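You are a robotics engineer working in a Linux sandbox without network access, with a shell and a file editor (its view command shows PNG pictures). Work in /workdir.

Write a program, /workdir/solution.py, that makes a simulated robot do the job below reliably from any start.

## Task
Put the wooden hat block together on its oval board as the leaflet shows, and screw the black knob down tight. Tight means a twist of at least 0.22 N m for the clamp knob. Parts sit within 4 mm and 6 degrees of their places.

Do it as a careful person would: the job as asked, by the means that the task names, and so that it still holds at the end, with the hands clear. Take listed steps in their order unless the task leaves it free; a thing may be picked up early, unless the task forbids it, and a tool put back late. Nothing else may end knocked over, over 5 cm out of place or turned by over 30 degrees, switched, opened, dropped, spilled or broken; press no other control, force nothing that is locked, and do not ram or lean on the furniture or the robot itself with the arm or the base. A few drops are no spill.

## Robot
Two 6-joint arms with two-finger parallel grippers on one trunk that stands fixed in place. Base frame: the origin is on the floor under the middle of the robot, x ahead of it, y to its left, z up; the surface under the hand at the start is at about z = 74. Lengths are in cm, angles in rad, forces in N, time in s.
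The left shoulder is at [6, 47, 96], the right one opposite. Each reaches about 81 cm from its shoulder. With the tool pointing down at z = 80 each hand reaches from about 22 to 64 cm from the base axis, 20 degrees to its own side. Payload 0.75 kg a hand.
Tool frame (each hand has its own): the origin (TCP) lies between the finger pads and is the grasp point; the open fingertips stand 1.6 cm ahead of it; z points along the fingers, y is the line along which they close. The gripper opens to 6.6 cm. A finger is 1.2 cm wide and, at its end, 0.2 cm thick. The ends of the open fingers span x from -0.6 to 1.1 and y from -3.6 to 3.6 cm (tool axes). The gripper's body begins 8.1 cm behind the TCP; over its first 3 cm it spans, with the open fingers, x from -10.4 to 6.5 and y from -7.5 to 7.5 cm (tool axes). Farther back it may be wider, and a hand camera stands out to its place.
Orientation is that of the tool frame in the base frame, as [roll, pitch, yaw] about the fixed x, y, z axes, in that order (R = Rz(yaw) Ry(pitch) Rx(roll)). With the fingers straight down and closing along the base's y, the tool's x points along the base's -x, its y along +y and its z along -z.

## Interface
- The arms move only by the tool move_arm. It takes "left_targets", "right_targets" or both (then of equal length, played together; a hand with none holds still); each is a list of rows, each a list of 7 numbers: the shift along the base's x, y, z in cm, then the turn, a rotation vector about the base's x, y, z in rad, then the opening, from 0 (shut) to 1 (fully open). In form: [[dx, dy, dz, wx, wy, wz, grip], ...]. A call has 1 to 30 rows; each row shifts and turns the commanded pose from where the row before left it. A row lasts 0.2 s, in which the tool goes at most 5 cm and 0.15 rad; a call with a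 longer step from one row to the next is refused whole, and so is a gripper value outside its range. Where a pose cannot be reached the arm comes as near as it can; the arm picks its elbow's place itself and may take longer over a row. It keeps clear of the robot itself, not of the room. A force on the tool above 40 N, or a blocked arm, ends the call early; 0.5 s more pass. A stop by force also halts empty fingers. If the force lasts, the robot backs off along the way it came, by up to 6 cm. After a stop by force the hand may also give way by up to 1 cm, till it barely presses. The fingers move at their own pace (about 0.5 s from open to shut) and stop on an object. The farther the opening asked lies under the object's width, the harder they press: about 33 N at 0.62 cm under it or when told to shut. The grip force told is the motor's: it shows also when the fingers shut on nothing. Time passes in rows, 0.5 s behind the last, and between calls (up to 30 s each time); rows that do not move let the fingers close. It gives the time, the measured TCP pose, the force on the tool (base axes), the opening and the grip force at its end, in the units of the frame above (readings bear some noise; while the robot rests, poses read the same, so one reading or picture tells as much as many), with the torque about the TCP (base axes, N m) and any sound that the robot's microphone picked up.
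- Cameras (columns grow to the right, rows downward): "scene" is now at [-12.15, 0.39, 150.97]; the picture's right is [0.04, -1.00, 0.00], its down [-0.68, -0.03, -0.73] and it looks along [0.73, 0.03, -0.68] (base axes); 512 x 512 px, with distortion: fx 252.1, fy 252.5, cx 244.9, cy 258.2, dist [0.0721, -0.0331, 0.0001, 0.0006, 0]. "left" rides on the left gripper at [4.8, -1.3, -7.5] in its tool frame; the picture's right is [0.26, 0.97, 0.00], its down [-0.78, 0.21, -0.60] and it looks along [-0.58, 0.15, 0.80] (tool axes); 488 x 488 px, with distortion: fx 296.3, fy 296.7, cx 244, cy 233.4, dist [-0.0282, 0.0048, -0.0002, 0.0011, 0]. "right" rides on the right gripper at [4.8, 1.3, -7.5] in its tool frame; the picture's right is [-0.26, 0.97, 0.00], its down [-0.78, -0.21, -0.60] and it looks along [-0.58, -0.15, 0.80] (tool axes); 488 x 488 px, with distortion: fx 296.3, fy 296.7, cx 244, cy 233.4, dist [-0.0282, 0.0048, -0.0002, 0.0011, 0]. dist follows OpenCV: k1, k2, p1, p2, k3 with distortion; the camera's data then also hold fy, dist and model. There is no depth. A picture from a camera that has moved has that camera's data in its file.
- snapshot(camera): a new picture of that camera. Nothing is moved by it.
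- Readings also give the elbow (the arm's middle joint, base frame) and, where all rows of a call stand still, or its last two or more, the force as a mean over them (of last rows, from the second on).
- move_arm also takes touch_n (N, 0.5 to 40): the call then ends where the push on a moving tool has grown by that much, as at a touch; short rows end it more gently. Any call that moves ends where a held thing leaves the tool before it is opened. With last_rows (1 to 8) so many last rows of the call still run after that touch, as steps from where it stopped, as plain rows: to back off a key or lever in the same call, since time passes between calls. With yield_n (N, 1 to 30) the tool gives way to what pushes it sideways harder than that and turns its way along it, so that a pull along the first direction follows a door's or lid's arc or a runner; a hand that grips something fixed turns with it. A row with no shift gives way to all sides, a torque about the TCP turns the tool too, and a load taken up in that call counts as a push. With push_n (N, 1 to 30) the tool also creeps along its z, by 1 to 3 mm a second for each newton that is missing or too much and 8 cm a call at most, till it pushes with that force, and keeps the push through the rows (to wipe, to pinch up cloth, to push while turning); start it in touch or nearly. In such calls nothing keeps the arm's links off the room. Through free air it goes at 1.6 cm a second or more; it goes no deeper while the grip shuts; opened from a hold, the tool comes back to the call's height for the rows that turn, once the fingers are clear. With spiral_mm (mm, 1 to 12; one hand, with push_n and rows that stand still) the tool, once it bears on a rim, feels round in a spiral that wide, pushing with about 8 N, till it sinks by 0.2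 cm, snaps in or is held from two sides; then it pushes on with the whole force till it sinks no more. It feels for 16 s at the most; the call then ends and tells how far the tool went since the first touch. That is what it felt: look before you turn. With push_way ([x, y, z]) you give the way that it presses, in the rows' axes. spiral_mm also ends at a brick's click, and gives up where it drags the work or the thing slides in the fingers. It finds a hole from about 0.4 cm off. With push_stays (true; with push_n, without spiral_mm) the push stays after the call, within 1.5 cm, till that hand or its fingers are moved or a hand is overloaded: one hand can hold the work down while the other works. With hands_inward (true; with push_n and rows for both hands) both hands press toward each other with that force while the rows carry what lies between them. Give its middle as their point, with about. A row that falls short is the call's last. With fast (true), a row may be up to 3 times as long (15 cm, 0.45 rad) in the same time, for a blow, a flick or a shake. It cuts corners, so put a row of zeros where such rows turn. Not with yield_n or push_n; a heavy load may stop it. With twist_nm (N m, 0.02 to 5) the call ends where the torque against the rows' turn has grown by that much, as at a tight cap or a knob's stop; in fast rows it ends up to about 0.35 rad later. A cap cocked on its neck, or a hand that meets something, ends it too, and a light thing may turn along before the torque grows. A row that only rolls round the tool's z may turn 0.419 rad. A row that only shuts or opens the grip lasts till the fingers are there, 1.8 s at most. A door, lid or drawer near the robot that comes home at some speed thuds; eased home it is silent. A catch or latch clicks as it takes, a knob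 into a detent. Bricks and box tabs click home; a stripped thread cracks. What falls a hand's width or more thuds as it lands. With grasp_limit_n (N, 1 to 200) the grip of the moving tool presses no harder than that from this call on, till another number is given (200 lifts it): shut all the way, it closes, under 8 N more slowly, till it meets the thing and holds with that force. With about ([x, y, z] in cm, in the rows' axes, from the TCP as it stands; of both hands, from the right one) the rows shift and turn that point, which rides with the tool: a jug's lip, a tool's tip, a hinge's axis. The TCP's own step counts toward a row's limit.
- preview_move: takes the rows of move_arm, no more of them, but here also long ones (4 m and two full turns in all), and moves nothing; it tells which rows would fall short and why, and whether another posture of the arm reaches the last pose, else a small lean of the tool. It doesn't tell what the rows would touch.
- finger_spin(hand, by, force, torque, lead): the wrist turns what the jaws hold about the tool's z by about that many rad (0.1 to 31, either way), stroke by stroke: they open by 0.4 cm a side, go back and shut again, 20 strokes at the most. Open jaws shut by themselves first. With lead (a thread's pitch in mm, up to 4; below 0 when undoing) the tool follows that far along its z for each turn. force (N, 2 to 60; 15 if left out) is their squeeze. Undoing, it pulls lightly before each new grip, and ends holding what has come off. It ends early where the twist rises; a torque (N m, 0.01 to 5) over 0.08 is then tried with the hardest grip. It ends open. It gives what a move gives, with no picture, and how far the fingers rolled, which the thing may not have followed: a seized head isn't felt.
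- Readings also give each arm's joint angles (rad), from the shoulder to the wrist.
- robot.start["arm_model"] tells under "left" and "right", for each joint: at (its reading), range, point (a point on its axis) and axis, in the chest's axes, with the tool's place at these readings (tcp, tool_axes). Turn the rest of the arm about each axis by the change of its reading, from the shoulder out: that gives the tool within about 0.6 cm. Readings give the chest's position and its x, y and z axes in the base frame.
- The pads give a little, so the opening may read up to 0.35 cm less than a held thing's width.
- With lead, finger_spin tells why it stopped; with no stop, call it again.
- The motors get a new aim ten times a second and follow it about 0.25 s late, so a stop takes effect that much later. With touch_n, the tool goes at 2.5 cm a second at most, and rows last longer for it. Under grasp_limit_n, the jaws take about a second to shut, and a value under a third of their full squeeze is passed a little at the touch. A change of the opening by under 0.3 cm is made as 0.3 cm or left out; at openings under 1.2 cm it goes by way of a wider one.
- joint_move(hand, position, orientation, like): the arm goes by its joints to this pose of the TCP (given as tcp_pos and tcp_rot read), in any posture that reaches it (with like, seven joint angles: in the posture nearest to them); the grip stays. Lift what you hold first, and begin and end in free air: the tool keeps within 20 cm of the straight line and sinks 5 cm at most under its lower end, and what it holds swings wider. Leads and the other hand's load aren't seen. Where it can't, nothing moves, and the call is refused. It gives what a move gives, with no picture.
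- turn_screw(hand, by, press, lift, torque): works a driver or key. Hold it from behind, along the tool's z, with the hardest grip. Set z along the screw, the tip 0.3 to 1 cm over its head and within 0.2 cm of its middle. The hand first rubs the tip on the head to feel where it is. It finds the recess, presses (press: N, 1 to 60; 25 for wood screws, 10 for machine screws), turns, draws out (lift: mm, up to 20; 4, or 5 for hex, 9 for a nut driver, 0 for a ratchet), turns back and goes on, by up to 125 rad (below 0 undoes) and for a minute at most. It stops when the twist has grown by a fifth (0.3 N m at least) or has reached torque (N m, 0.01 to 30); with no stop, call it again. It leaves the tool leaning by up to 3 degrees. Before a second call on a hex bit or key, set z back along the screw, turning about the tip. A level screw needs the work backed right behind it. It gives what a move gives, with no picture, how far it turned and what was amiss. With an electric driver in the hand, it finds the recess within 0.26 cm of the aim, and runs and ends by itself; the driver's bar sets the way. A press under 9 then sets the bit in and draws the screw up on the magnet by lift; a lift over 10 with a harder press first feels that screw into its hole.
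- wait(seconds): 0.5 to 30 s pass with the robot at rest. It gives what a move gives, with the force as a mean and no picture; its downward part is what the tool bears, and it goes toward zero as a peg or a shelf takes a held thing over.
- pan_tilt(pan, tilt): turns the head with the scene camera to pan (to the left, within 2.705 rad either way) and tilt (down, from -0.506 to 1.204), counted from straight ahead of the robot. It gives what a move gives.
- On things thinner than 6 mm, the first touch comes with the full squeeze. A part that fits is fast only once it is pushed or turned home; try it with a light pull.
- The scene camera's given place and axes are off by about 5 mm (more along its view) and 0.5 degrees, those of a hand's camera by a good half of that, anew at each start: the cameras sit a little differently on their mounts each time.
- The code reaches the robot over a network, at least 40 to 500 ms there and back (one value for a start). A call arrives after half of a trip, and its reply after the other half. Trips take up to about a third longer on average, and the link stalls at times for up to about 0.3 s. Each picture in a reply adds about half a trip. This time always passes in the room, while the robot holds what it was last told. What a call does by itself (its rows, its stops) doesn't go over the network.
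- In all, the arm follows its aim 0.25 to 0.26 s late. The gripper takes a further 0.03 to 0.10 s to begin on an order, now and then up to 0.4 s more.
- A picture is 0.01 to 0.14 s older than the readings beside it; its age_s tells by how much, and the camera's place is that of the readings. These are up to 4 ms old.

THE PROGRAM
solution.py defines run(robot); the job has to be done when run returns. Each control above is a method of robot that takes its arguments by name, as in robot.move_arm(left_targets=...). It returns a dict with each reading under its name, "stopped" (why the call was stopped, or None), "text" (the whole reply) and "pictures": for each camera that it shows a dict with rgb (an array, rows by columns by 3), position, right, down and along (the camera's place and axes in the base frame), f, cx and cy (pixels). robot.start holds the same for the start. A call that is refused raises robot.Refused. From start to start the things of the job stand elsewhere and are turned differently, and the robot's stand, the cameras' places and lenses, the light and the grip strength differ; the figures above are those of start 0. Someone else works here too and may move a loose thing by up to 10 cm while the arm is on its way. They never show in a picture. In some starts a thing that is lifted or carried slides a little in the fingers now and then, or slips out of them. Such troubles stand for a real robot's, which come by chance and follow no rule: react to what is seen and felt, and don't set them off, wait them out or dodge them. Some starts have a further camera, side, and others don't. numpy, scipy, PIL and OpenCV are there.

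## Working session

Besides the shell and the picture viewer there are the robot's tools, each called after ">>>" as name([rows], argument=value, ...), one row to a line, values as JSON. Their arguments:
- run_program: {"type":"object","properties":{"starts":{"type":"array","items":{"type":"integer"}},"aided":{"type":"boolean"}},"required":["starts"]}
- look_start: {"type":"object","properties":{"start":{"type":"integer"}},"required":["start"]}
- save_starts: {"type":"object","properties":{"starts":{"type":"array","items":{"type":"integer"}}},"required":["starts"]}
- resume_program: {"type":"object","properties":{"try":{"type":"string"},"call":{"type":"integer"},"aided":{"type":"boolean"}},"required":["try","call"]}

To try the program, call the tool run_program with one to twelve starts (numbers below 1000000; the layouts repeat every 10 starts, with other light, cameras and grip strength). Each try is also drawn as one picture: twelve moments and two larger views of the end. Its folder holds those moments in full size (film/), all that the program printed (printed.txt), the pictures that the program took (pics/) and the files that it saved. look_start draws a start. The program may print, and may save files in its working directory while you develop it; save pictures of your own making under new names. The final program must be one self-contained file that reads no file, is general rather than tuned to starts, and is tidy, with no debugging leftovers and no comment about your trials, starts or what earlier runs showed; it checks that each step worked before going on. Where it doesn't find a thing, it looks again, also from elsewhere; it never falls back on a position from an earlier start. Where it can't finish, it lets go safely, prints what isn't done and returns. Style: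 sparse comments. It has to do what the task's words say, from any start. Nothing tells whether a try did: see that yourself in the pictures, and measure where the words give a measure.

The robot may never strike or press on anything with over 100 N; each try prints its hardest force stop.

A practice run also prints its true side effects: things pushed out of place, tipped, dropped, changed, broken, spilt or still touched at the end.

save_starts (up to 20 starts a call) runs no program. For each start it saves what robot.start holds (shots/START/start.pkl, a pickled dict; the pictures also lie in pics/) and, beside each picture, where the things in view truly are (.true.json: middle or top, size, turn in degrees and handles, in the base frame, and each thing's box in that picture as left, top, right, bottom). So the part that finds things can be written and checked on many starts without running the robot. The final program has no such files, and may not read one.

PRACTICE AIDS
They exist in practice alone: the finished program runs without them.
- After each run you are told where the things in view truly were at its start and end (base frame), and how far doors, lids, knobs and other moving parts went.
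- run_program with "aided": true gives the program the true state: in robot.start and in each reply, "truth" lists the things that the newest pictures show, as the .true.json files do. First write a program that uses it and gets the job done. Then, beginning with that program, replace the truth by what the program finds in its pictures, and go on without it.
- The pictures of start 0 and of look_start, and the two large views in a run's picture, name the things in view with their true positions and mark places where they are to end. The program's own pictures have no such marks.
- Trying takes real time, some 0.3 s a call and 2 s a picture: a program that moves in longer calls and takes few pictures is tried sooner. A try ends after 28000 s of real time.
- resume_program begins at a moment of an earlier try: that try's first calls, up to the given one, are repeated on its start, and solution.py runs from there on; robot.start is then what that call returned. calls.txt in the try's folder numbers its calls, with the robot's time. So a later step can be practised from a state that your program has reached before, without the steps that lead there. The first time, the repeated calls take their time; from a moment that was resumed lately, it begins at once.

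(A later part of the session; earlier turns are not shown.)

```bash
cd /workdir; cat dev/src/4_job.py
```

```text
# ---------------------------------------------------------------- the job

ON_TABLE = frame(p=TABLE * UP)
FIXED = [1e-3] * 3 + [1e-4] * 3
FREE = np.array([0.2, 0.2, 0.2, 0.03, 0.03, 0.03])


class Job:
    def __init__(self, robot):
        self.robot, self.reply = robot, robot.start
        self.belief, self.gains, self.mounts = Belief(), {}, {}
        self.seated, self.spans, self.edge = {}, {}, None
        self.arms = {hand: Arm(self, hand) for hand in HANDS}
        for hand in HANDS:
            self.belief.add_arm(hand, backward(hand, self.reading(hand)))
            self.mounts[hand] = inv(self.reading(hand)) @ Shot(robot.start["pictures"][hand], hand, self.gains).given
            tool = self.belief.pose(hand)
            self.belief.put(hand + " camera", tool @ self.mounts[hand], [0.3, 0.3, 0.4] + [0.005] * 3, hand)
            for finger in ("finger", "thumb"):
                self.belief.put(f"{finger} {hand}", tool, [0.005] * 3 + [3e-4] * 3, hand)
        self.belief.put("head", np.eye(4), FIXED)
        self.belief.put("scene camera", np.eye(4), [0.4, 0.4, 0.7] + [0.008] * 3, "head")
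        self.take(robot.start)
        for hand in HANDS:
            self.sight_fingers(Shot(robot.start["pictures"][hand], hand, self.gains), hand)

    # ------------------------------------------------------------ readings and pictures

    def reading(self, hand):
        return frame(Rotation.from_euler("xyz", self.reply[hand + "_tcp_rot"]).as_matrix(), self.reply[hand + "_tcp_pos"])

    def take(self, reply):
        self.reply = reply
        for hand, arm in self.arms.items():
            self.belief.moved(hand, backward(hand, self.reading(hand)), arm.load)
            for finger, sign in (("finger", 1), ("thumb", -1)):
                self.belief.local[f"{finger} {hand}"] = frame(p=(0, sign * arm.width / 2, 0))

    def call(self, control, **arguments):
        self.take(getattr(self.robot, control)(**arguments))
        return self.reply

    def look(self, camera):
        shot = Shot(self.robot.snapshot(camera=camera)["pictures"][camera], camera, self.gains)
        if camera in HANDS:
            self.belief.moved(camera, backward(camera, shot.given @ inv(self.mounts[camera])), self.arms[camera].load)
        else:
            self.belief.local["head"] = shot.given
        return shot

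    def terrain(self, *without):
        names = [name for name in bodies(self.belief) if name not in without and self.belief.carrier[name] not in HANDS]
        return Terrain([(SHAPES[kind_of(name)], self.belief.pose(name)) for name in names])

    def on_table(self, xy, margin):
        return np.all(xy @ self.edge[:, :2].T + self.edge[:, 2] < -margin, -1)

    def observe(self, shot, names, widest=10.0):
        """Updates the belief by those of the things that show where expected. Gives them, and those amiss."""
        names, amiss = [name for name in names if name in self.belief.local], set()
        while names:
            belief, shares = fit(self.belief, shot, names, widest)
            poor = [name for name, (share, count) in shares.items() if share < (0.55 if count > 25 else 0.4)]
            if not poor:
                self.belief = belief
                return {name for name, (_, count) in shares.items() if count > 15}, amiss
            worst = min(poor, key=lambda name: shares[name][0])
            names.remove(worst)
            if shares[worst][1] > 25:
                amiss.add(worst)
        return set(), amiss

    def trials(self, shot, name, poses, sigma, carrier=None):
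        """Fits a thing from each of several poses. Gives (merit, belief) of those that hold, best first."""
        results = []
        for pose in poses:
            belief = copy.deepcopy(self.belief)
            belief.put(name, pose, sigma, carrier)
            belief, shares = fit(belief, shot, [name], 8)
            share, count = shares.get(name, (0, 0))
            if share > 0.6 and count > 15:
                colour = looks_right(belief, shot, name)
                if colour > 0.45:
                    results.append((share + colour, belief))
        return sorted(results, key=lambda result: -result[0])

    def rests(self, name):
        return [ON_TABLE]

    def table_spots(self, name, at=None, radius=None):
        step = 1.5 if name in ("board", "leaflet", "hat") else 0.8
        spots = grid((15, -90), (100, 90), step) if at is None else disc(at, radius, step)
        return spots[self.on_table(spots, -8 if name == "hat" else 1)]

    def find_table(self, shot):
        spots = grid((10, -100), (96, 100), 1.0)
        uv = shot.pixels(apply(inv(self.belief.pose(shot.camera)), level(spots, TABLE)))
        green = np.uint8(sample(likeness(shot.image, "table"), uv[:, None], 0).reshape(201, -1) > 0.7)
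        _, labels, stats, _ = cv2.connectedComponentsWithStats(cv2.morphologyEx(green, cv2.MORPH_OPEN, np.ones((5, 5))))
        if len(stats) < 2:
            raise Trouble("the table is not in sight")
        self.edge = ConvexHull(spots[labels.ravel() == 1 + stats[1:, cv2.CC_STAT_AREA].argmax()]).equations

    def gather(self, shot, names, at=None, radius=None):
        """Finds lost things in a picture, the surest first."""
        names, offers = list(names), []
        for name in {kind_of(name): name for name in names}.values():
            spots = self.table_spots(name, at, radius)
            for _, pose in search(self.belief, shot, name, spots, self.rests(name), 8) if len(spots) else []:
                for merit, belief in self.trials(shot, name, [pose], RESTING):
                    offers.append((kind_of(name), merit - looks_right(belief, shot, name), belief.pose(name)))
        while offers and names:
            scored = []
            for kind, share, pose in offers:
                for name in [name for name in names if kind_of(name) == kind][:1]:
                    self.belief.put(name, pose, RESTING)
                    scored.append((share * looks_right(self.belief, shot, name), name, pose))
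                    self.belief.forget(name)
            score, name, pose = max(scored, key=lambda offer: offer[0], default=(0, None, None))
            if score < 0.42:
                break
            self.belief.put(name, pose, RESTING)
            names.remove(name)

    def lost(self):
        return [name for name in PARTS if name not in self.belief.local]

    def survey(self):
        """Checks the whole table with the head's camera and finds what has moved."""
        self.park()
        shot = self.look("scene")
        if self.edge is None:
            self.find_table(shot)
        for name in ("leaflet", "hat"):
            if name not in self.belief.local:
                for _, pose in search(self.belief, shot, name, self.table_spots(name), [ON_TABLE], 1):
                    self.belief.put(name, pose, RESTING)
        if "board" not in self.belief.local or "board" not in self.observe(shot, ["board", *self.seated])[0]:
            poses = [pose for _, pose in search(self.belief, shot, "board", self.table_spots("board"), [ON_TABLE], 4)]
            found = self.trials(shot, "board", poses, RESTING)
            if not found:
                raise Trouble("the board is not in sight")
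            self.belief = found[0][1]
            self.belief.loosen("board", RESTING * (0.3, 0.3, 0, 0, 0, 2))
        for name in PARTS:
            if name in self.belief.local and name not in self.seated:
                found = self.trials(shot, name, [self.belief.pose(name)], RESTING * 0.5)
                if not found or looks_right(found[0][1], shot, name) < 0.55:
                    self.belief.forget(name)
                else:
                    self.belief.put(name, found[0][1].pose(name), RESTING * 0.5)
        self.gather(shot, self.lost())

    def viewpoints(self, hand, target, distances, clearance=3.0):
        """Clear tool poses from which the hand's camera sees a point beyond the fingers, with their costs."""
        azimuth, lean, distance = np.stack(np.meshgrid(np.arange(24) * np.pi / 12, np.arange(-0.3, 0.75, 0.15), distances)).reshape(3, -1)
        R = about(2, azimuth) @ about(1, -lean) @ DOWN
        mount = self.mounts[hand]
        sight = unit(mount[:3, :3] @ (0, -0.25, 1))
        T = frame(R, target - (R @ sight) * distance[:, None] - R @ mount[:3, 3])
        cost = strain(self.belief.solve(hand, T)) + (lean - 0.2) ** 2 + 0.05 * np.abs(distance - distances[0])
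        clear = np.isfinite(cost) & (headroom(self.terrain(), hand, T, 6.6, clearance) < -clearance)
        return T[clear], cost[clear]

    def view(self, hand, target, distances):
        """Takes a picture of a point from a handy pose. Gives nothing if the arm has none."""
        arm = self.arms[hand]
        T, cost = self.viewpoints(hand, target, distances)
        if len(T):
            self.work_with(hand).travel(T[np.argmin(cost + 0.7 * norm(arm.solve(T) - arm.aim))])
            return self.look(hand)

    def calibrate(self, hand):
        """Learns the arm's offsets from pictures of the board in unlike postures."""
        arm, used, good = self.work_with(hand), [], 0
        for _ in range(7):
            T, cost = self.viewpoints(hand, self.belief.pose("board")[:3, 3], [30, 25, 36])
            if good == 4 or not len(T):
                break
            q = arm.solve(T)
            novelty = np.min([norm((q - old) * (1, 1, 1, 2, 1.5, 0.6)) for old in used], 0) if used else 0
            used.append(q[np.argmin(cost - 1.5 * novelty)])
            arm.travel(arm.pose(used[-1]))
            shot = self.look(hand)
            if good == 0:
                self.sight_fingers(shot, hand)
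            good += self.sight_board(shot, 1.5 if self.belief.spread("board")[5] > 0.2 else 0.24)
        if good < 2:
            raise Trouble(f"the {hand} hand's camera does not see the board")

    def sight_fingers(self, shot, hand):
        """Finds how a hand's camera sits, from the fingers in its picture."""
        results = []
        for d in ((0, 0, 0), *np.eye(3) * 0.4, *np.eye(3) * -0.4):
            belief = copy.deepcopy(self.belief)
            belief.put(shot.camera, belief.pose(hand) @ shifted(self.mounts[hand], d), [0.3, 0.3, 0.4] + [0.005] * 3, hand)
            belief, shares = fit(belief, shot, [f"finger {hand}", f"thumb {hand}"], 14)
            results.append((sum(share for share, _ in shares.values()), belief))
        self.belief = max(results, key=lambda result: result[0])[1]

    def sight_board(self, shot, doubt):
        """Finds the board by its rim and pins, when its turn may be off by so much."""
        believed = self.belief.pose("board")
        spots = [pose[:3, 3] for _, pose in search(self.belief, shot, "board", disc(believed[:3, 3], 6, 0.8), [ON_TABLE], 1)]
        poses = [frame(about(2, turn) @ believed[:3, :3], spot) for spot in spots for turn in grid([-doubt], [doubt], 0.08)[:, 0]]
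        found = self.trials(shot, "board", poses, RESTING * (1, 1, 1, 1, 1, 0.3))
        if not found or found[0][0] < 1.5:
            return False
        self.belief.sighted("board", shot.camera, inv(found[0][1].pose(shot.camera)) @ found[0][1].pose("board"))
        return "board" in self.observe(shot, ["board"])[0]

    # ------------------------------------------------------------ arms

    def park(self, but=None):
        for hand, arm in self.arms.items():
            side = np.sign(SHOULDERS[hand][1])
            rest = frame(about(2, 0.2 * side) @ DOWN, (27, 56 * side, 108))
            if hand != but and norm(gap(arm.pose(), rest)[:3]) > 4:
                arm.opening = 6.6
                arm.travel(rest)

    def work_with(self, hand):
        self.park(but=hand)
        return self.arms[hand]

    # ------------------------------------------------------------ planning

    def free_seats(self, kind):
        taken = [k for name, k in self.seated.items() if kind_of(name) == kind]
        return [k for k in (0, 1) if k not in taken]

    def seat_pose(self, kind, k):
        return self.belief.pose("board") @ seats_of(kind)[k]

    def plan(self, name, k):
        """The cheapest way to bring a part to a seat: (cost, hand, grasp, stop), with a stop on the table if need be."""
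        kind, terrain = kind_of(name), self.terrain(name)
        G, widths, own, square = GRASPS[kind]
        here, best, takes, gives = self.belief.pose(name), (np.inf, None, None, None), [], []
        for hand in HANDS:
            take = own + rate(self.belief, terrain, hand, here @ G, widths + 1.6, 2.5)[0]
            give = np.where(square, own, np.inf)
            give[square] += rate(self.belief, terrain, hand, self.seat_pose(kind, k) @ G[square], widths[square] + 0.7,
                                 ENTRY[kind] + 3, LET_GO[kind])[0]
            i = np.argmin(take + give)
            if take[i] + give[i] < best[0]:
                best = take[i] + give[i], hand, i, None
            takes += [(take[i], hand, i) for i in np.argsort(take)[:12:2] if np.isfinite(take[i])]
            gives += [(give[i], hand, i) for i in np.argsort(give)[:12:2] if np.isfinite(give[i])]
        if takes and gives and best[0] > min(takes)[0] + min(gives)[0] + 5:
            spots = grid((26, -70), (70, 70), 3.0)
            stops = frame(about(2, np.arange(12) * np.pi / 6)[:, None], level(spots, TABLE)).reshape(-1, 4, 4)
            skin = apply(stops, SHAPES[kind].skin[::3])
            stops = stops[self.on_table(skin[..., :2], 3).all(1) & (terrain.shortfall(skin * (1, 1, 0) + TABLE * UP, np.zeros(skin.shape[1]), 2.5) < 0.1)]
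            if len(stops):
                down, up = (np.array([cost + rate(self.belief, terrain, hand, stops @ G[i], 6.6, 6)[0]
                                      for cost, hand, i in ways]) for ways in (takes, gives))
                detour = norm(stops[:, :3, 3] - here[:3, 3]) + norm(stops[:, :3, 3] - self.seat_pose(kind, k)[:3, 3])
                total = down.min(0) + up.min(0) + 0.02 * detour + 3
                j = total.argmin()
                if total[j] < best[0]:
                    best = total[j], *takes[down[:, j].argmin()][1:], stops[j]
        return best

    def choose(self, kind):
        """The part and seat to go on with, so that the other of a pair gets a good plan too."""
        names = [name for name in PARTS if kind_of(name) == kind and name not in self.seated and name in self.belief.local]
        costs = {(name, k): self.plan(name, k)[0] for name in names for k in self.free_seats(kind)}
        if not np.isfinite(min(costs.values(), default=np.inf)):
            raise Trouble(f"no {TITLES[kind]} is in sight and within reach")
        rest = lambda pair: min([min(cost, 50) for other, cost in costs.items() if other[0] != pair[0] and other[1] != pair[1]], default=0)
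        return min(costs, key=lambda pair: costs[pair] + 1.001 * rest(pair))

    # ------------------------------------------------------------ taking

    def inspect(self, shot, name):
        """Finds a loose part exactly in a hand's picture, where it is believed or near there."""
        pose = self.belief.pose(name)
        turns = np.arange(8) * np.pi / 4 if kind_of(name) == "end" else [0]
        middle = frame(p=pose[:3, 3])
        found = self.trials(shot, name, [middle @ frame(about(2, t)) @ inv(middle) @ pose for t in turns], RESTING * 0.6)
        if not found or found[0][0] < 1.45:
            poses = search(self.belief, shot, name, self.table_spots(name, pose[:3, 3], 12), self.rests(name), 8)
            found += self.trials(shot, name, [pose for _, pose in poses], RESTING * 0.6)
        merit, belief = max(found, key=lambda result: result[0], default=(0, None))
        if merit < 1.3:
            self.belief.forget(name)
            raise Trouble(f"the {TITLES[kind_of(name)]} is not where it was")
        self.belief = belief

    def stand_off(self, hand, T):
        """A clear pose behind a grasp, from which the camera sees the place between the fingers."""
        poses = np.array([shifted(T @ frame(p=(x, 0, -back)), up * UP) for x, back, up in
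                          ((3, 9, 0), (2, 7, 1), (0, 8, 1), (0, 5, 3), (0, 2, 5), (0, 0, 6))])
        good = np.isfinite(strain(self.belief.solve(hand, poses), 0.5)) & (headroom(self.terrain(), hand, poses, 6.6, 1) < -0.7)
        return poses[good.argmax() if good.any() else -1]

    def pick(self, name, k):
        """Takes a part up for a seat. Gives the arm, and the stop on the way if one is needed."""
        kind, seen_from = kind_of(name), None
        G, widths = GRASPS[kind][:2]
        for _ in range(5):
            cost, hand, i, stop = self.plan(name, k)
            if not np.isfinite(cost):
                raise Trouble(f"the {TITLES[kind]} is out of reach")
            arm = self.work_with(hand)
            if seen_from != hand:
                arm.opening = 6.6
                arm.travel(self.stand_off(hand, self.belief.pose(name) @ G[i]))
                before, seen_from = self.belief.pose(name), hand
                self.inspect(self.look(hand), name)
                if norm(gap(before, self.belief.pose(name))[:3]) > 2.5:
                    seen_from = None
                continue
            T = self.belief.pose(name) @ G[i]
            arm.opening = min(6.6, widths[i] + 1.6)
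            above = headroom(self.terrain(), hand, T[None], widths[i] - 2)[0].clip(1, 4) + 0.9
            arm.travel(shifted(T, (above + 0.6) * UP))
            arm.settle(shifted(T, above * UP), 0.2, 1)
            if name in self.observe(self.look(hand), [name])[0]:
                break
            seen_from = None
        else:
            raise Trouble(f"the {TITLES[kind]} does not keep still")
        T = self.belief.pose(name) @ G[i]
        if norm(gap(T, arm.pose())[:2]) > 0.2:
            arm.settle(shifted(T, above * UP), 0.2)
        arm.glide(T, 0.6)
        if norm(gap(T, arm.pose())[:3]) > 0.7:
            raise Trouble(f"the fingers met something at the {TITLES[kind]}")
        arm.grip(0)
        if abs(arm.width + 0.15 - widths[i]) > 0.6:
            raise Trouble(f"the grasp of the {TITLES[kind]} failed")
        arm.load, self.spans[name] = name, widths[i]
        slip = gap(inv(arm.pose()) @ self.belief.pose(name) @ G[i], np.eye(4)) * (1, 0, 1, 0, 1, 0)
        self.belief.put(name, arm.pose() @ nudge(np.eye(4), slip) @ inv(G[i]), FREE, hand)
        arm.rise(2.5, 1.0)
        self.watch(arm)
        return arm, stop

    def watch(self, arm):
        """Measures how the load sits in the fingers, together with the board if that shows."""
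        name, shot = arm.load, self.look(arm.hand)
        self.belief.loosen(name, FREE * 0.5)
        self.belief.loosen("board", RESTING * 0.04)
        seen, amiss = self.observe(shot, [name, "board", *self.seated])
        if name not in seen:
            tool, held = arm.pose(), self.belief.local[name]
            pivot = frame(p=PINCH)
            poses = [tool @ pivot @ frame(about(1, pitch), (x, 0, z)) @ inv(pivot) @ held
                     for pitch in (0, -0.15, 0.15, -0.35, 0.35) for x, z in ((0, 0), (0, 0.6), (0.7, 0), (-0.7, 0), (0, -0.6))]
            poses += [tool @ held @ frame(about(2, turn)) for turn in (-0.33, -0.17, 0.17, 0.33)]
            found = self.trials(shot, name, poses, FREE * (2, 0.5, 2, 1, 3, 1), arm.hand)
            if not found:
                raise Trouble(f"the {TITLES[kind_of(name)]} sits oddly in the fingers")
            self.belief = found[0][1]
            seen, amiss = self.observe(shot, [name, "board", *self.seated])
        return seen, amiss

    # ------------------------------------------------------------ giving

    def tool_for(self, arm, pose, above=0.0):
        return shifted(pose, above * UP) @ inv(self.belief.local[arm.load])

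    def let_go(self, arm, pose, sigma, carrier=None):
        name, arm.load = arm.load, None
        self.belief.put(name, pose, sigma, carrier)
        arm.grip(self.spans[name] + 0.8)
        arm.lag = np.zeros(6)
        arm.rise(4.5, 1.0)

    def set_down(self, arm, pose):
        arm.travel(self.tool_for(arm, pose, 2.0))
        self.watch(arm)
        arm.settle(self.tool_for(arm, pose, 1.0), 0.3, 2)
        arm.glide(self.tool_for(arm, pose, -0.2), 0.5)
        self.let_go(arm, pose, RESTING * 0.5)

    def miss(self, name, k):
        """How far a part is from a seat, in the seat's axes."""
        return gap(inv(self.seat_pose(kind_of(name), k)) @ self.belief.pose(name), np.eye(4))

    def line_up(self, arm, k, above, offset):
        """Holds the load exactly over its seat, going by pictures."""
        name = arm.load
        for _ in range(3):
            arm.settle(self.tool_for(arm, self.seat_pose(kind_of(name), k) @ nudge(np.eye(4), offset), above), 0.1)
            self.watch(arm)
            miss = self.miss(name, k) - offset
            if norm(miss[:2]) + 6 * abs(miss[5]) < 0.14 and abs(miss[2] - above) < 0.4:
                break

    def insert(self, arm, k):
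        name = arm.load
        kind = kind_of(name)
        entry = ENTRY[kind]
        tool = lambda above, offset: self.tool_for(arm, self.seat_pose(kind, k) @ nudge(np.eye(4), offset), above)
        home = np.array(BIAS.get(kind, (0, 0, 0, 0, 0, 0)), float)
        arm.travel(tool(entry + 2.0, home))
        self.watch(arm)
        for x, y in ((0, 0), (0, 0), (1, 0), (-1, 0), (0, 1), (0, -1)):
            offset = home + np.r_[0.12 * x, 0.12 * y, 0, 0, 0, 0]
            self.line_up(arm, k, entry + 0.7, offset)
            arm.glide(tool(entry - 1.2, offset), 0.35)
            if self.miss(name, k)[2] < entry - 0.7:
                low = rate(self.belief, self.terrain(name), arm.hand, tool(0, offset)[None], self.spans[name] + 0.7, 0, 9)[1][0]
                arm.glide(tool(low if low > 0.1 else -0.4, offset), 0.6)
                self.watch(arm)
                if self.miss(name, k)[2] < low + 0.4:
                    break
            arm.glide(tool(entry + 1.0, offset), 0.8)
        else:
            raise Trouble(f"the {TITLES[kind]} does not go in")
        self.let_go(arm, shifted(self.belief.pose(name), -low * UP), FREE, "board")
        self.seated[name] = k
        self.observe(self.look(arm.hand), ["board", *self.seated])

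    def step(self, kind):
        self.survey()
        name, k = self.choose(kind)
        arm, stop = self.pick(name, k)
        if stop is None:
            self.insert(arm, k)
        else:
            self.set_down(arm, stop)

    def prepare(self):
        self.clear_view()
        self.survey()
        for hand in HANDS:
            self.calibrate(hand)

    def clear_view(self):
        """Swings both hands aside at their height, and aims the head at the table."""
        for hand, arm in self.arms.items():
            side = np.sign(SHOULDERS[hand][1])
            arm.rise(max(0, 104 - arm.pose()[2, 3]), 3)
            arm.glide(frame(about(2, 0.2 * side) @ DOWN, (27, 56 * side, 108)), 3)
        self.call("pan_tilt", pan=0.0, tilt=0.9)


BIAS = dict(side=(0, -0.05, 0, 0, 0, 0), end=(-0.12, 0, 0, 0, 0, 0))


def run(robot):
    job = Job(robot)
    job.prepare()
    for kind in SEATS:
        while sum(kind_of(name) == kind for name in job.seated) < (2 if kind in PAIRS else 1):
            job.step(kind)
```

```bash
cd /workdir; cat dev/src/2_vision.py
```

```text
# ---------------------------------------------------------------- what is believed about the room

RESTING = np.array([1, 1, 0.004, 0.0005, 0.0005, 0.15])
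SLACK = np.array([0.06] * 3 + [0.003] * 3)


class Belief:
    """Kalman filter over the arms' offsets, the cameras' mounts and every thing's pose on its carrier."""

    def __init__(self):
        self.slot, self.local, self.carrier, self.joints, self.offsets = {}, {}, {}, {}, {}
        self.P = np.zeros((0, 0))

    def reset(self, name, sigma):
        if name not in self.slot:
            self.slot[name] = len(self.P) + np.arange(len(sigma))
            self.P = np.pad(self.P, (0, len(sigma)))
        i = self.slot[name]
        self.P[i] = self.P[:, i] = 0
        self.P[i, i] = np.square(sigma)

    def add_arm(self, hand, q):
        """Offsets of the six joints and of the shoulder, and a slack that changes with each move."""
        self.joints[hand], self.offsets[hand] = q, np.zeros(15)
        self.reset(hand, np.r_[0.02, 0.015, 0.015, 0.05, 0.045, 0.05, 1.2, 1.2, 1.2, SLACK])
        self.measure(self.track(hand)[1][:3], np.zeros(3), [0.5] * 3)

    def moved(self, hand, q, loaded):
        keep = np.exp(-norm(q - self.joints[hand]) / 0.4)
        self.joints[hand] = q
        i = self.slot[hand][9:]
        self.offsets[hand][9:] *= keep
        self.P[i] *= keep
        self.P[:, i] *= keep
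        self.P[i, i] += (1 - keep ** 2) * (SLACK * (2 if loaded else 1)) ** 2

    def put(self, name, pose, sigma, carrier=None):
        self.local[name], self.carrier[name] = inv(self.pose(carrier)) @ pose, carrier
        self.reset(name, sigma)

    def loosen(self, name, sigma):
        self.P[self.slot[name], self.slot[name]] += np.square(sigma)

    def spread(self, name):
        return np.sqrt(self.P[self.slot[name], self.slot[name]])

    def forget(self, name):
        self.local.pop(name, None)
        self.carrier.pop(name, None)

    def track(self, name):
        """A pose in the base frame, and its motion per element of the state."""
        J = np.zeros((6, len(self.P)))
        if name is None:
            return np.eye(4), J
        i = self.slot[name]
        if name in HANDS:
            offsets = self.offsets[name]
            T, by_joint = forward(name, self.joints[name] + offsets[:6])
            J[:, i] = np.c_[by_joint, np.eye(6)[:, :3], np.eye(6)]
            return shifted(nudge(T, offsets[9:]), offsets[6:9]), J
        base, J = self.track(self.carrier[name])
        T = base @ self.local[name]
        J[:3] += np.cross(J[3:].T, T[:3, 3] - base[:3, 3]).T
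        J[:3, i[:3]] = J[3:, i[3:]] = base[:3, :3]
        return T, J

    def pose(self, name):
        return self.track(name)[0]

    def solve(self, hand, T):
        """The joint readings at which the tool truly has this pose."""
        offsets = self.offsets[hand]
        return backward(hand, nudge(shifted(T, -offsets[6:9]), -offsets[9:])) - offsets[:6]

    def shift(self, x):
        for hand, offsets in self.offsets.items():
            offsets += x[self.slot[hand]]
        for name, T in self.local.items():
            self.local[name] = nudge(T, x[self.slot[name]])

    def measure(self, J, miss, sigma):
        gain = np.linalg.solve(J @ self.P @ J.T + np.diag(np.square(sigma)), J @ self.P).T
        self.shift(gain @ miss)
        self.P = self.P - gain @ J @ self.P

    def sighted(self, name, camera, seen):
        """Takes a thing's rough pose in a camera's frame into account."""
        for sigma in (0.3, 0.1):
            (T, J), (C, by_camera) = self.track(name), self.track(camera)
            J = J - by_camera
            J[:3] -= np.cross(by_camera[3:].T, T[:3, 3] - C[:3, 3]).T
            self.measure(J, gap(C @ seen, T), sigma * np.array([1, 1, 1, 0.07, 0.07, 0.07]))


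# ---------------------------------------------------------------- pictures

class Shot:
    """A picture with its lens, balanced in colour by the green of the table."""

    def __init__(self, picture, camera, gains):
        self.camera = camera + " camera"
        self.f = np.array([picture["f"], picture.get("fy", picture["f"])])
        self.middle = np.array([picture["cx"], picture["cy"]])
        self.dist = np.asarray(picture.get("dist", np.zeros(5)), float)
        u, _, vt = np.linalg.svd(np.c_[picture["right"], picture["down"], picture["along"]])
        self.given = frame(u @ vt, picture["position"])
        image = cv2.GaussianBlur(np.asarray(picture["rgb"], np.float32), (0, 0), 0.6)
        self.size = np.array(image.shape[1::-1])
        r, g, b = np.log(image + 8).transpose(2, 0, 1)
        table = (g - r > 0.18) & (g - b > 0.06) & (g - b < 0.35) & (g > 4.2)
        if camera not in gains and table.sum() > 8000:
            gains[camera] = np.array([89, 125, 104]) / np.median(image[table], axis=0)
        self.image = image * np.float32(gains.get(camera, 1))

    def pixels(self, P):
        z = np.maximum(P[..., 2], 0.05)
        x, y = np.clip(P[..., 0] / z, -1.6, 1.6), np.clip(P[..., 1] / z, -1.6, 1.6)
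        k1, k2, p1, p2, k3 = self.dist
        r = np.minimum(x * x + y * y, 2.4)
        g = 1 + r * (k1 + r * (k2 + r * k3))
        u = x * g + 2 * p1 * x * y + p2 * (r + 2 * x * x)
        v = y * g + 2 * p2 * x * y + p1 * (r + 2 * y * y)
        return np.stack([u, v], -1) * self.f + self.middle

    def inside(self, uv, margin):
        return np.all((uv > margin) & (uv < self.size - 1 - margin), axis=-1)

    def silhouette(self, shape, T):
        mask = np.zeros(self.image.shape[:2], np.uint8)
        for _, V, _, _ in shape.solids:
            V = apply(T, V)
            if V[:, 2].max() > 1:
                cv2.fillConvexPoly(mask, cv2.convexHull(self.pixels(V).round().astype(np.int32)), 1)
        return mask


def sample(image, uv, outside=None):
    flat = np.float32(uv).reshape(-1, uv.shape[-2], 2)
    border = dict(borderMode=cv2.BORDER_REPLICATE) if outside is None else dict(borderValue=(outside,) * 4)
    return cv2.remap(image, flat, None, cv2.INTER_LINEAR, **border).reshape(uv.shape[:-1] + image.shape[2:])


def likeness(colours, kind):
    """How well colours suit a kind of thing, from 0 to 1."""
    r, g, b = np.moveaxis(np.log(colours + 8), -1, 0)
    green = g - (r + b) / 2
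    if kind == "table":
        return ramp(g - r, 0.05, 0.15) * ramp(g - b, 0.0, 0.06)
    if kind == "hat":
        return ramp(b - r, 0.2, 0.4)
    if kind == "leaflet":
        return ramp(r, 4.7, 5.0) * ramp(green, 0.14, 0.08) * ramp(r - b, 0.35, 0.2)
    if kind == "knob":
        return np.maximum(ramp(green, 0.2, 0.13) * ramp(g, 4.95, 4.65), ramp(g, 4.35, 4.1)) * ramp(np.abs(r - b), 0.28, 0.18)
    if kind == "bar":
        return ramp(r - g, -0.14, -0.04) * ramp(r - b, -0.04, 0.05) * ramp(g, 4.95, 4.6)
    return ramp(r - b, 0.1, 0.22) * ramp(r - g, -0.15, -0.07)


def hidden(eye, P, shape, grow):
    """Which points a shape hides from an eye, all given in the shape's frame."""
    rays = P - eye
    out = np.zeros(len(P), bool)
    for planes, _, mid, radius in shape.solids:
        t = np.clip(rays @ (mid - eye) / np.sum(rays * rays, 1), 0, 1)
        near = np.nonzero(~out & (norm(eye + rays * t[:, None] - mid) < radius + grow + 0.1))[0]
        if len(near):
            rate = rays[near] @ planes[:, :3].T
            t = (grow - planes[:, :3] @ eye - planes[:, 3]) / np.where(np.abs(rate) < 1e-9, 1e-9, rate)
            out[near] = np.where(rate <= -1e-9, t, 0).max(1).clip(0) < np.where(rate > -1e-9, t, 1).min(1).clip(max=1)
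    return out


def outline(shape, eye, spacing):
    """Points along a shape's visible edges: place, direction, way outward, whether on the rim, and tag."""
    view = eye - shape.A
    front1, front2 = np.sum(view * shape.n1, 1) > 0, np.sum(view * shape.n2, 1) > 0
    k = np.nonzero((front1 != front2) | (shape.crease & front1))[0]
    A, B = shape.A[k], shape.B[k]
    length = norm(np.cross(unit(A - eye), unit(B - eye))) * np.where(shape.tag[k] == PLAIN, 1, 1.5)
    total = np.r_[0, np.cumsum(length)]
    at = np.arange(spacing / 2, total[-1], spacing)
    i = np.searchsorted(total, at) - 1
    P, tangent, k = A[i] + (B - A)[i] * ((at - total[i]) / length[i])[:, None], unit(B - A)[i], k[i]
    out = unit(np.cross(tangent, P - eye))
    out *= np.where(np.sum(out * (shape.n1[k] + shape.n2[k]), 1) < 0, -1, 1)[:, None]
    seen = ~hidden(eye, P, shape, -0.04)
    return P[seen], tangent[seen], out[seen], (front1 != front2)[k][seen], shape.tag[k][seen]


def contour(shot, shape, T, others):
    """The edges that a picture should show of a shape at the pose T in the camera's frame."""
    eye = inv(T)[:3, 3]
    P, tangent, out, rim, tag = outline(shape, eye, min(4.0 / shot.f[0], 0.6 / norm(eye)))
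    P, tangent, out = apply(T, P), tangent @ T[:3, :3].T, out @ T[:3, :3].T
    uv = shot.pixels(P)
    keep = shot.inside(uv, 4) & (P[:, 2] > 1.5)
    for other, pose, grow in others:
        back = inv(pose)
        keep[keep] = ~hidden(back[:3, 3], apply(back, P[keep]), other, grow)
    P, uv, tangent, out = P[keep], uv[keep], tangent[keep], out[keep]
    motion = np.stack([shot.pixels(P + 1e-3 * e) - uv for e in np.eye(3)], -1) * 1e3
    normal = unit(np.einsum("nij,nj->ni", motion, tangent))[:, ::-1] * (1, -1)
    normal *= np.where(np.einsum("ni,nij,nj->n", normal, motion, out) < 0, -1, 1)[:, None]
    return dict(P=P, uv=uv, normal=normal, slope=np.einsum("ni,nij->nj", normal, motion), rim=rim[keep], tag=tag[keep])


def edges_near(shot, c, kind, reach):
    """Per contour point the offsets of the likeliest picture edges along its normal, and their merit."""
    d = np.arange(-reach - 4, reach + 5, dtype=np.float32)
    line = c["uv"][:, None] + d[None, :, None] * c["normal"][:, None]
    along = c["normal"][:, ::-1] * (1, -1) * np.where(c["tag"] == PLAIN, 1.2, 0.6)[:, None]
    profile = sum(sample(shot.image, line + s * along[:, None]) for s in range(-2, 3)) / 5
    step = profile[:, 2:] - profile[:, :-2]
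    base = cv2.blur(profile, (7, 1))[:, 1:-1] + 6
    light = np.sum(step * unit(base), 2)
    power = np.sqrt(light ** 2 + 9 * np.maximum(np.sum(step * step, 2) - light ** 2, 0))
    mid, before, after = power[:, 3:-3], power[:, 2:-4], power[:, 4:-2]
    sharp = np.maximum(mid - 0.7 * np.minimum(power[:, :-6], power[:, 6:]), 0) / (norm(base[:, 3:-3]) + 60)
    merit = ((mid > before) & (mid >= after)) * sharp ** 2 / (sharp ** 2 + 0.06 ** 2)
    if kind in ("finger", "thumb"):
        merit *= likeness(profile[:, 2:-6], "knob") * (1 - 0.9 * likeness(profile[:, 6:-2], "knob"))
    elif kind not in ("knob", "leaflet"):
        inner = np.log(profile[:, 2:-6] + 8)
        merit *= np.where(c["tag"][:, None] == PLAIN, 0.05 + 0.95 * ramp(inner[..., 0] - inner[..., 1], -0.2, -0.08), 1)
    offsets = d[4:-4] + np.clip(0.5 * (before - after) / np.minimum(before - 2 * mid + after, -1e-6), -0.5, 0.5)
    best = np.argsort(-merit, axis=1)[:, :5]
    return np.take_along_axis(offsets, best, 1), np.take_along_axis(merit, best, 1)


def match(offsets, merit, at, sigma):
    """Soft choice among the edges near the expected offset: aim and trust per point."""
    w = merit * np.exp(-0.5 * ((offsets - at[:, None]) / sigma[:, None]) ** 2)
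    return (w * w * offsets).sum(1) / ((w * w).sum(1) + 1e-12), w.sum(1) / (w.sum(1) + 0.25)


def bodies(belief):
    return [name for name in belief.local if kind_of(name) in SHAPES]


def fit(belief, shot, names, widest=10.0):
    """Fits the things' edges to a picture. Gives the new belief and, per thing, (share of edges found, count)."""
    belief = copy.deepcopy(belief)
    n = len(belief.P)
    P = np.pad(belief.P, (0, 6 * len(names)))
    P[n:, n:] = np.diag(np.tile([0.012] * 3 + [0.001] * 3, len(names)) ** 2)
    prior, total = np.linalg.inv(P), np.zeros(len(P))
    for scales in ((1, 0.7, 0.5, 0.35), (0.3, 0.2, 0.12), (0.06, 0, 0)):
        C, by_camera = belief.track(shot.camera)
        poses = {name: inv(C) @ belief.pose(name) for name in bodies(belief)}
        rows, found, owners, contours = [], [], [], {}
        for i, name in enumerate(names):
            own = slice(n + 6 * i, n + 6 * i + 6)
            T, by_body = belief.track(name)
            others = [(SHAPES[kind_of(other)], pose, 0.12 if other in names else 0.25)
                      for other, pose in poses.items() if other != name and kind_of(other) != "board"]
            if name != "board" and "board" in poses:
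                others.append((SHAPES["board"], poses["board"], -0.03))
            c = contour(shot, SHAPES[kind_of(name)], inv(C) @ nudge(T, total[own]), others)
            if kind_of(name) in ("finger", "thumb"):
                c = {key: v[c["rim"] & (apply(inv(poses[name]), c["P"])[:, 2] > -3.3)] for key, v in c.items()}
            if len(c["uv"]) < 6:
                continue
            S, W = c["slope"] @ C[:3, :3].T, apply(C, c["P"])
            J = np.zeros((len(S), len(P)))
            J[:, own] = np.c_[S, np.cross(W - T[:3, 3], S)]
            J[:, :n] = J[:, own] @ by_body - np.c_[S, np.cross(W - C[:3, 3], S)] @ by_camera
            spread = np.minimum(np.sqrt(np.sum(J @ P * J, 1)), widest)
            found.append(np.c_[(*edges_near(shot, c, kind_of(name), int(5 + 2.5 * scales[0] * spread.max())), spread)])
            rows.append(J)
            owners += [name] * len(J)
            contours[name] = c
        if not rows:
            return belief, {}
        J, found, x = np.vstack(rows), np.vstack(found), np.zeros(len(P))
        for scale in scales:
            sigma = np.hypot(1.0, scale * found[:, 10])
            aim, trust = match(found[:, :5], found[:, 5:10], J @ x, sigma)
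            weighted = J.T * (0.4 * trust / sigma ** 2)
            information = weighted @ J + prior
            x = np.linalg.solve(information, weighted @ aim - prior @ total)
        belief.shift(x)
        total += x
    belief.P = np.linalg.inv(information)[:n, :n]
    belief.P = (belief.P + belief.P.T) / 2
    trust = match(found[:, :5], found[:, 5:10], J @ x, np.full(len(J), 0.8))[1]
    shares = {}
    for name, c in contours.items():
        c["trust"] = trust[np.array(owners) == name]
        weight = np.where(c["tag"] == STEEL, 0.3, np.where(c["rim"] | (c["tag"] == HOLE), 1, 0.4))
        shares[name] = (np.average(ramp(c["trust"], 0.2, 0.6), weights=weight), weight.sum())
    shot.contours = contours
    return belief, shares


def probes(shape, eye):
    """Points just inside, just outside and well inside a shape's rim, for an eye near this one."""
    key = (*np.round(unit(eye - shape.core) / 0.14), np.round(np.log(norm(eye - shape.core)) / 0.3))
    if key not in shape.outlines:
        P, _, out, rim, tag = outline(shape, eye, 0.25 / norm(eye))
        k = np.nonzero(rim & (tag == PLAIN))[0]
        k = k[np.linspace(0, len(k) - 1, 48).astype(int)]
        shape.outlines[key] = np.stack([P[k] + d * out[k] for d in (-0.55, 0.55, -1.3)])
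    return shape.outlines[key]


def colour_map(belief, shot, kind, skip, distance):
    """Likeness to a kind with the log colours; negative where other known things stand in the way."""
    image = cv2.GaussianBlur(shot.image, (0, 0), max(0.4, 0.12 * shot.f[0] / distance))
    like = cv2.GaussianBlur(likeness(image, kind), (0, 0), max(0.4, 0.25 * shot.f[0] / distance))
    back = inv(belief.pose(shot.camera))
    for name in bodies(belief):
        if name != skip and name not in ("board", "leaflet", "hat"):
            like[shot.silhouette(SHAPES[kind_of(name)], back @ belief.pose(name)) > 0] = -1
    return np.dstack([like, np.log(image + 8)]).astype(np.float32)


def resemblance(colours, uv):
    """How well probes (..., 3, 48, 2) find a thing's colour inside its rim and another outside."""
    inner, outer, deep = np.moveaxis(sample(colours, uv, -1), -3, 0)
    contrast = np.maximum(1 - outer[..., 0], 0.7 * ramp(norm(inner[..., 1:] - outer[..., 1:]), 0.1, 0.5))
    score = inner[..., 0] * (0.25 + 0.75 * np.where(outer[..., 0] < 0, 0.7, contrast)) * (0.5 + 0.5 * deep[..., 0].clip(0))
    return np.where(inner[..., 0] < 0, 0.4, score).mean(-1)


TURNS = dict(board=(np.pi, 16), long=(2 * np.pi, 48), short=(2 * np.pi, 40), side=(2 * np.pi, 40), end=(2 * np.pi, 20),
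             centre=(np.pi, 12), bar=(np.pi, 18), knob=(np.pi, 1), leaflet=(2 * np.pi, 90), hat=(np.pi, 1))


def search(belief, shot, name, spots, rests, count):
    """The likeliest poses of a thing over these spots, as (score, pose), best first."""
    kind = kind_of(name)
    shape, C = SHAPES[kind], belief.pose(shot.camera)
    back, distance = inv(C), norm(np.r_[spots.mean(0), TABLE] - C[:3, 3])
    colours = colour_map(belief, shot, kind, name, distance)
    scores, poses = [], []
    for rest in rests:
        span, steps = TURNS[kind] if rest[2, 2] > 0.9 else (2 * np.pi, 24)
        turned = frame(about(2, np.arange(steps) * span / steps)) @ rest
        like = sample(colours, shot.pixels(apply(back, level(spots, apply(rest, shape.core)[2])))[:, None], -1)[:, 0, 0]
        likely = spots[(like > 0.4) | (kind == "leaflet") | ((like < 0) & (distance < 50))]
        tiles = np.unique(np.floor(likely / min(12, 0.2 * distance)), axis=0, return_inverse=True)[1]
        for tile in np.unique(tiles):
            here = likely[tiles.ravel() == tile]
            centred = shifted(turned, np.r_[here.mean(0), 0])
            P = np.array([apply(back @ T, probes(shape, apply(inv(T), C[:3, 3]))) for T in centred])
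            uv = shot.pixels(P)
            motion = np.float32([shot.pixels(P + back[:3, k]) - shot.pixels(P - back[:3, k]) for k in (0, 1)]) / 2
            for part in np.array_split(here, len(here) // 100 + 1):
                score = resemblance(colours, np.float32(uv) + np.tensordot(np.float32(part - here.mean(0)), motion, 1))
                for i, k in zip(*np.nonzero(score > max(0.4, score.max() - 0.2))):
                    scores.append(score[i, k])
                    poses.append(shifted(turned[k], np.r_[part[i], 0]))
    scores, poses, best = np.array(scores), np.array(poses), []
    while len(scores) and len(best) < count:
        best.append((scores.max(), poses[scores.argmax()]))
        apart = (norm(poses[:, :3, 3] - best[-1][1][:3, 3]) > 2.2) | (norm(poses[:, :3, 0] - best[-1][1][:3, 0]) > 0.6)
        scores, poses = scores[apart], poses[apart]
    return best


def looks_right(belief, shot, name):
    """The colour score of a thing at its believed pose."""
    shape, T = SHAPES[kind_of(name)], inv(belief.pose(shot.camera)) @ belief.pose(name)
    uv = shot.pixels(apply(T, probes(shape, inv(T)[:3, 3])))
    return resemblance(colour_map(belief, shot, kind_of(name), name, norm(T[:3, 3])), uv)
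```

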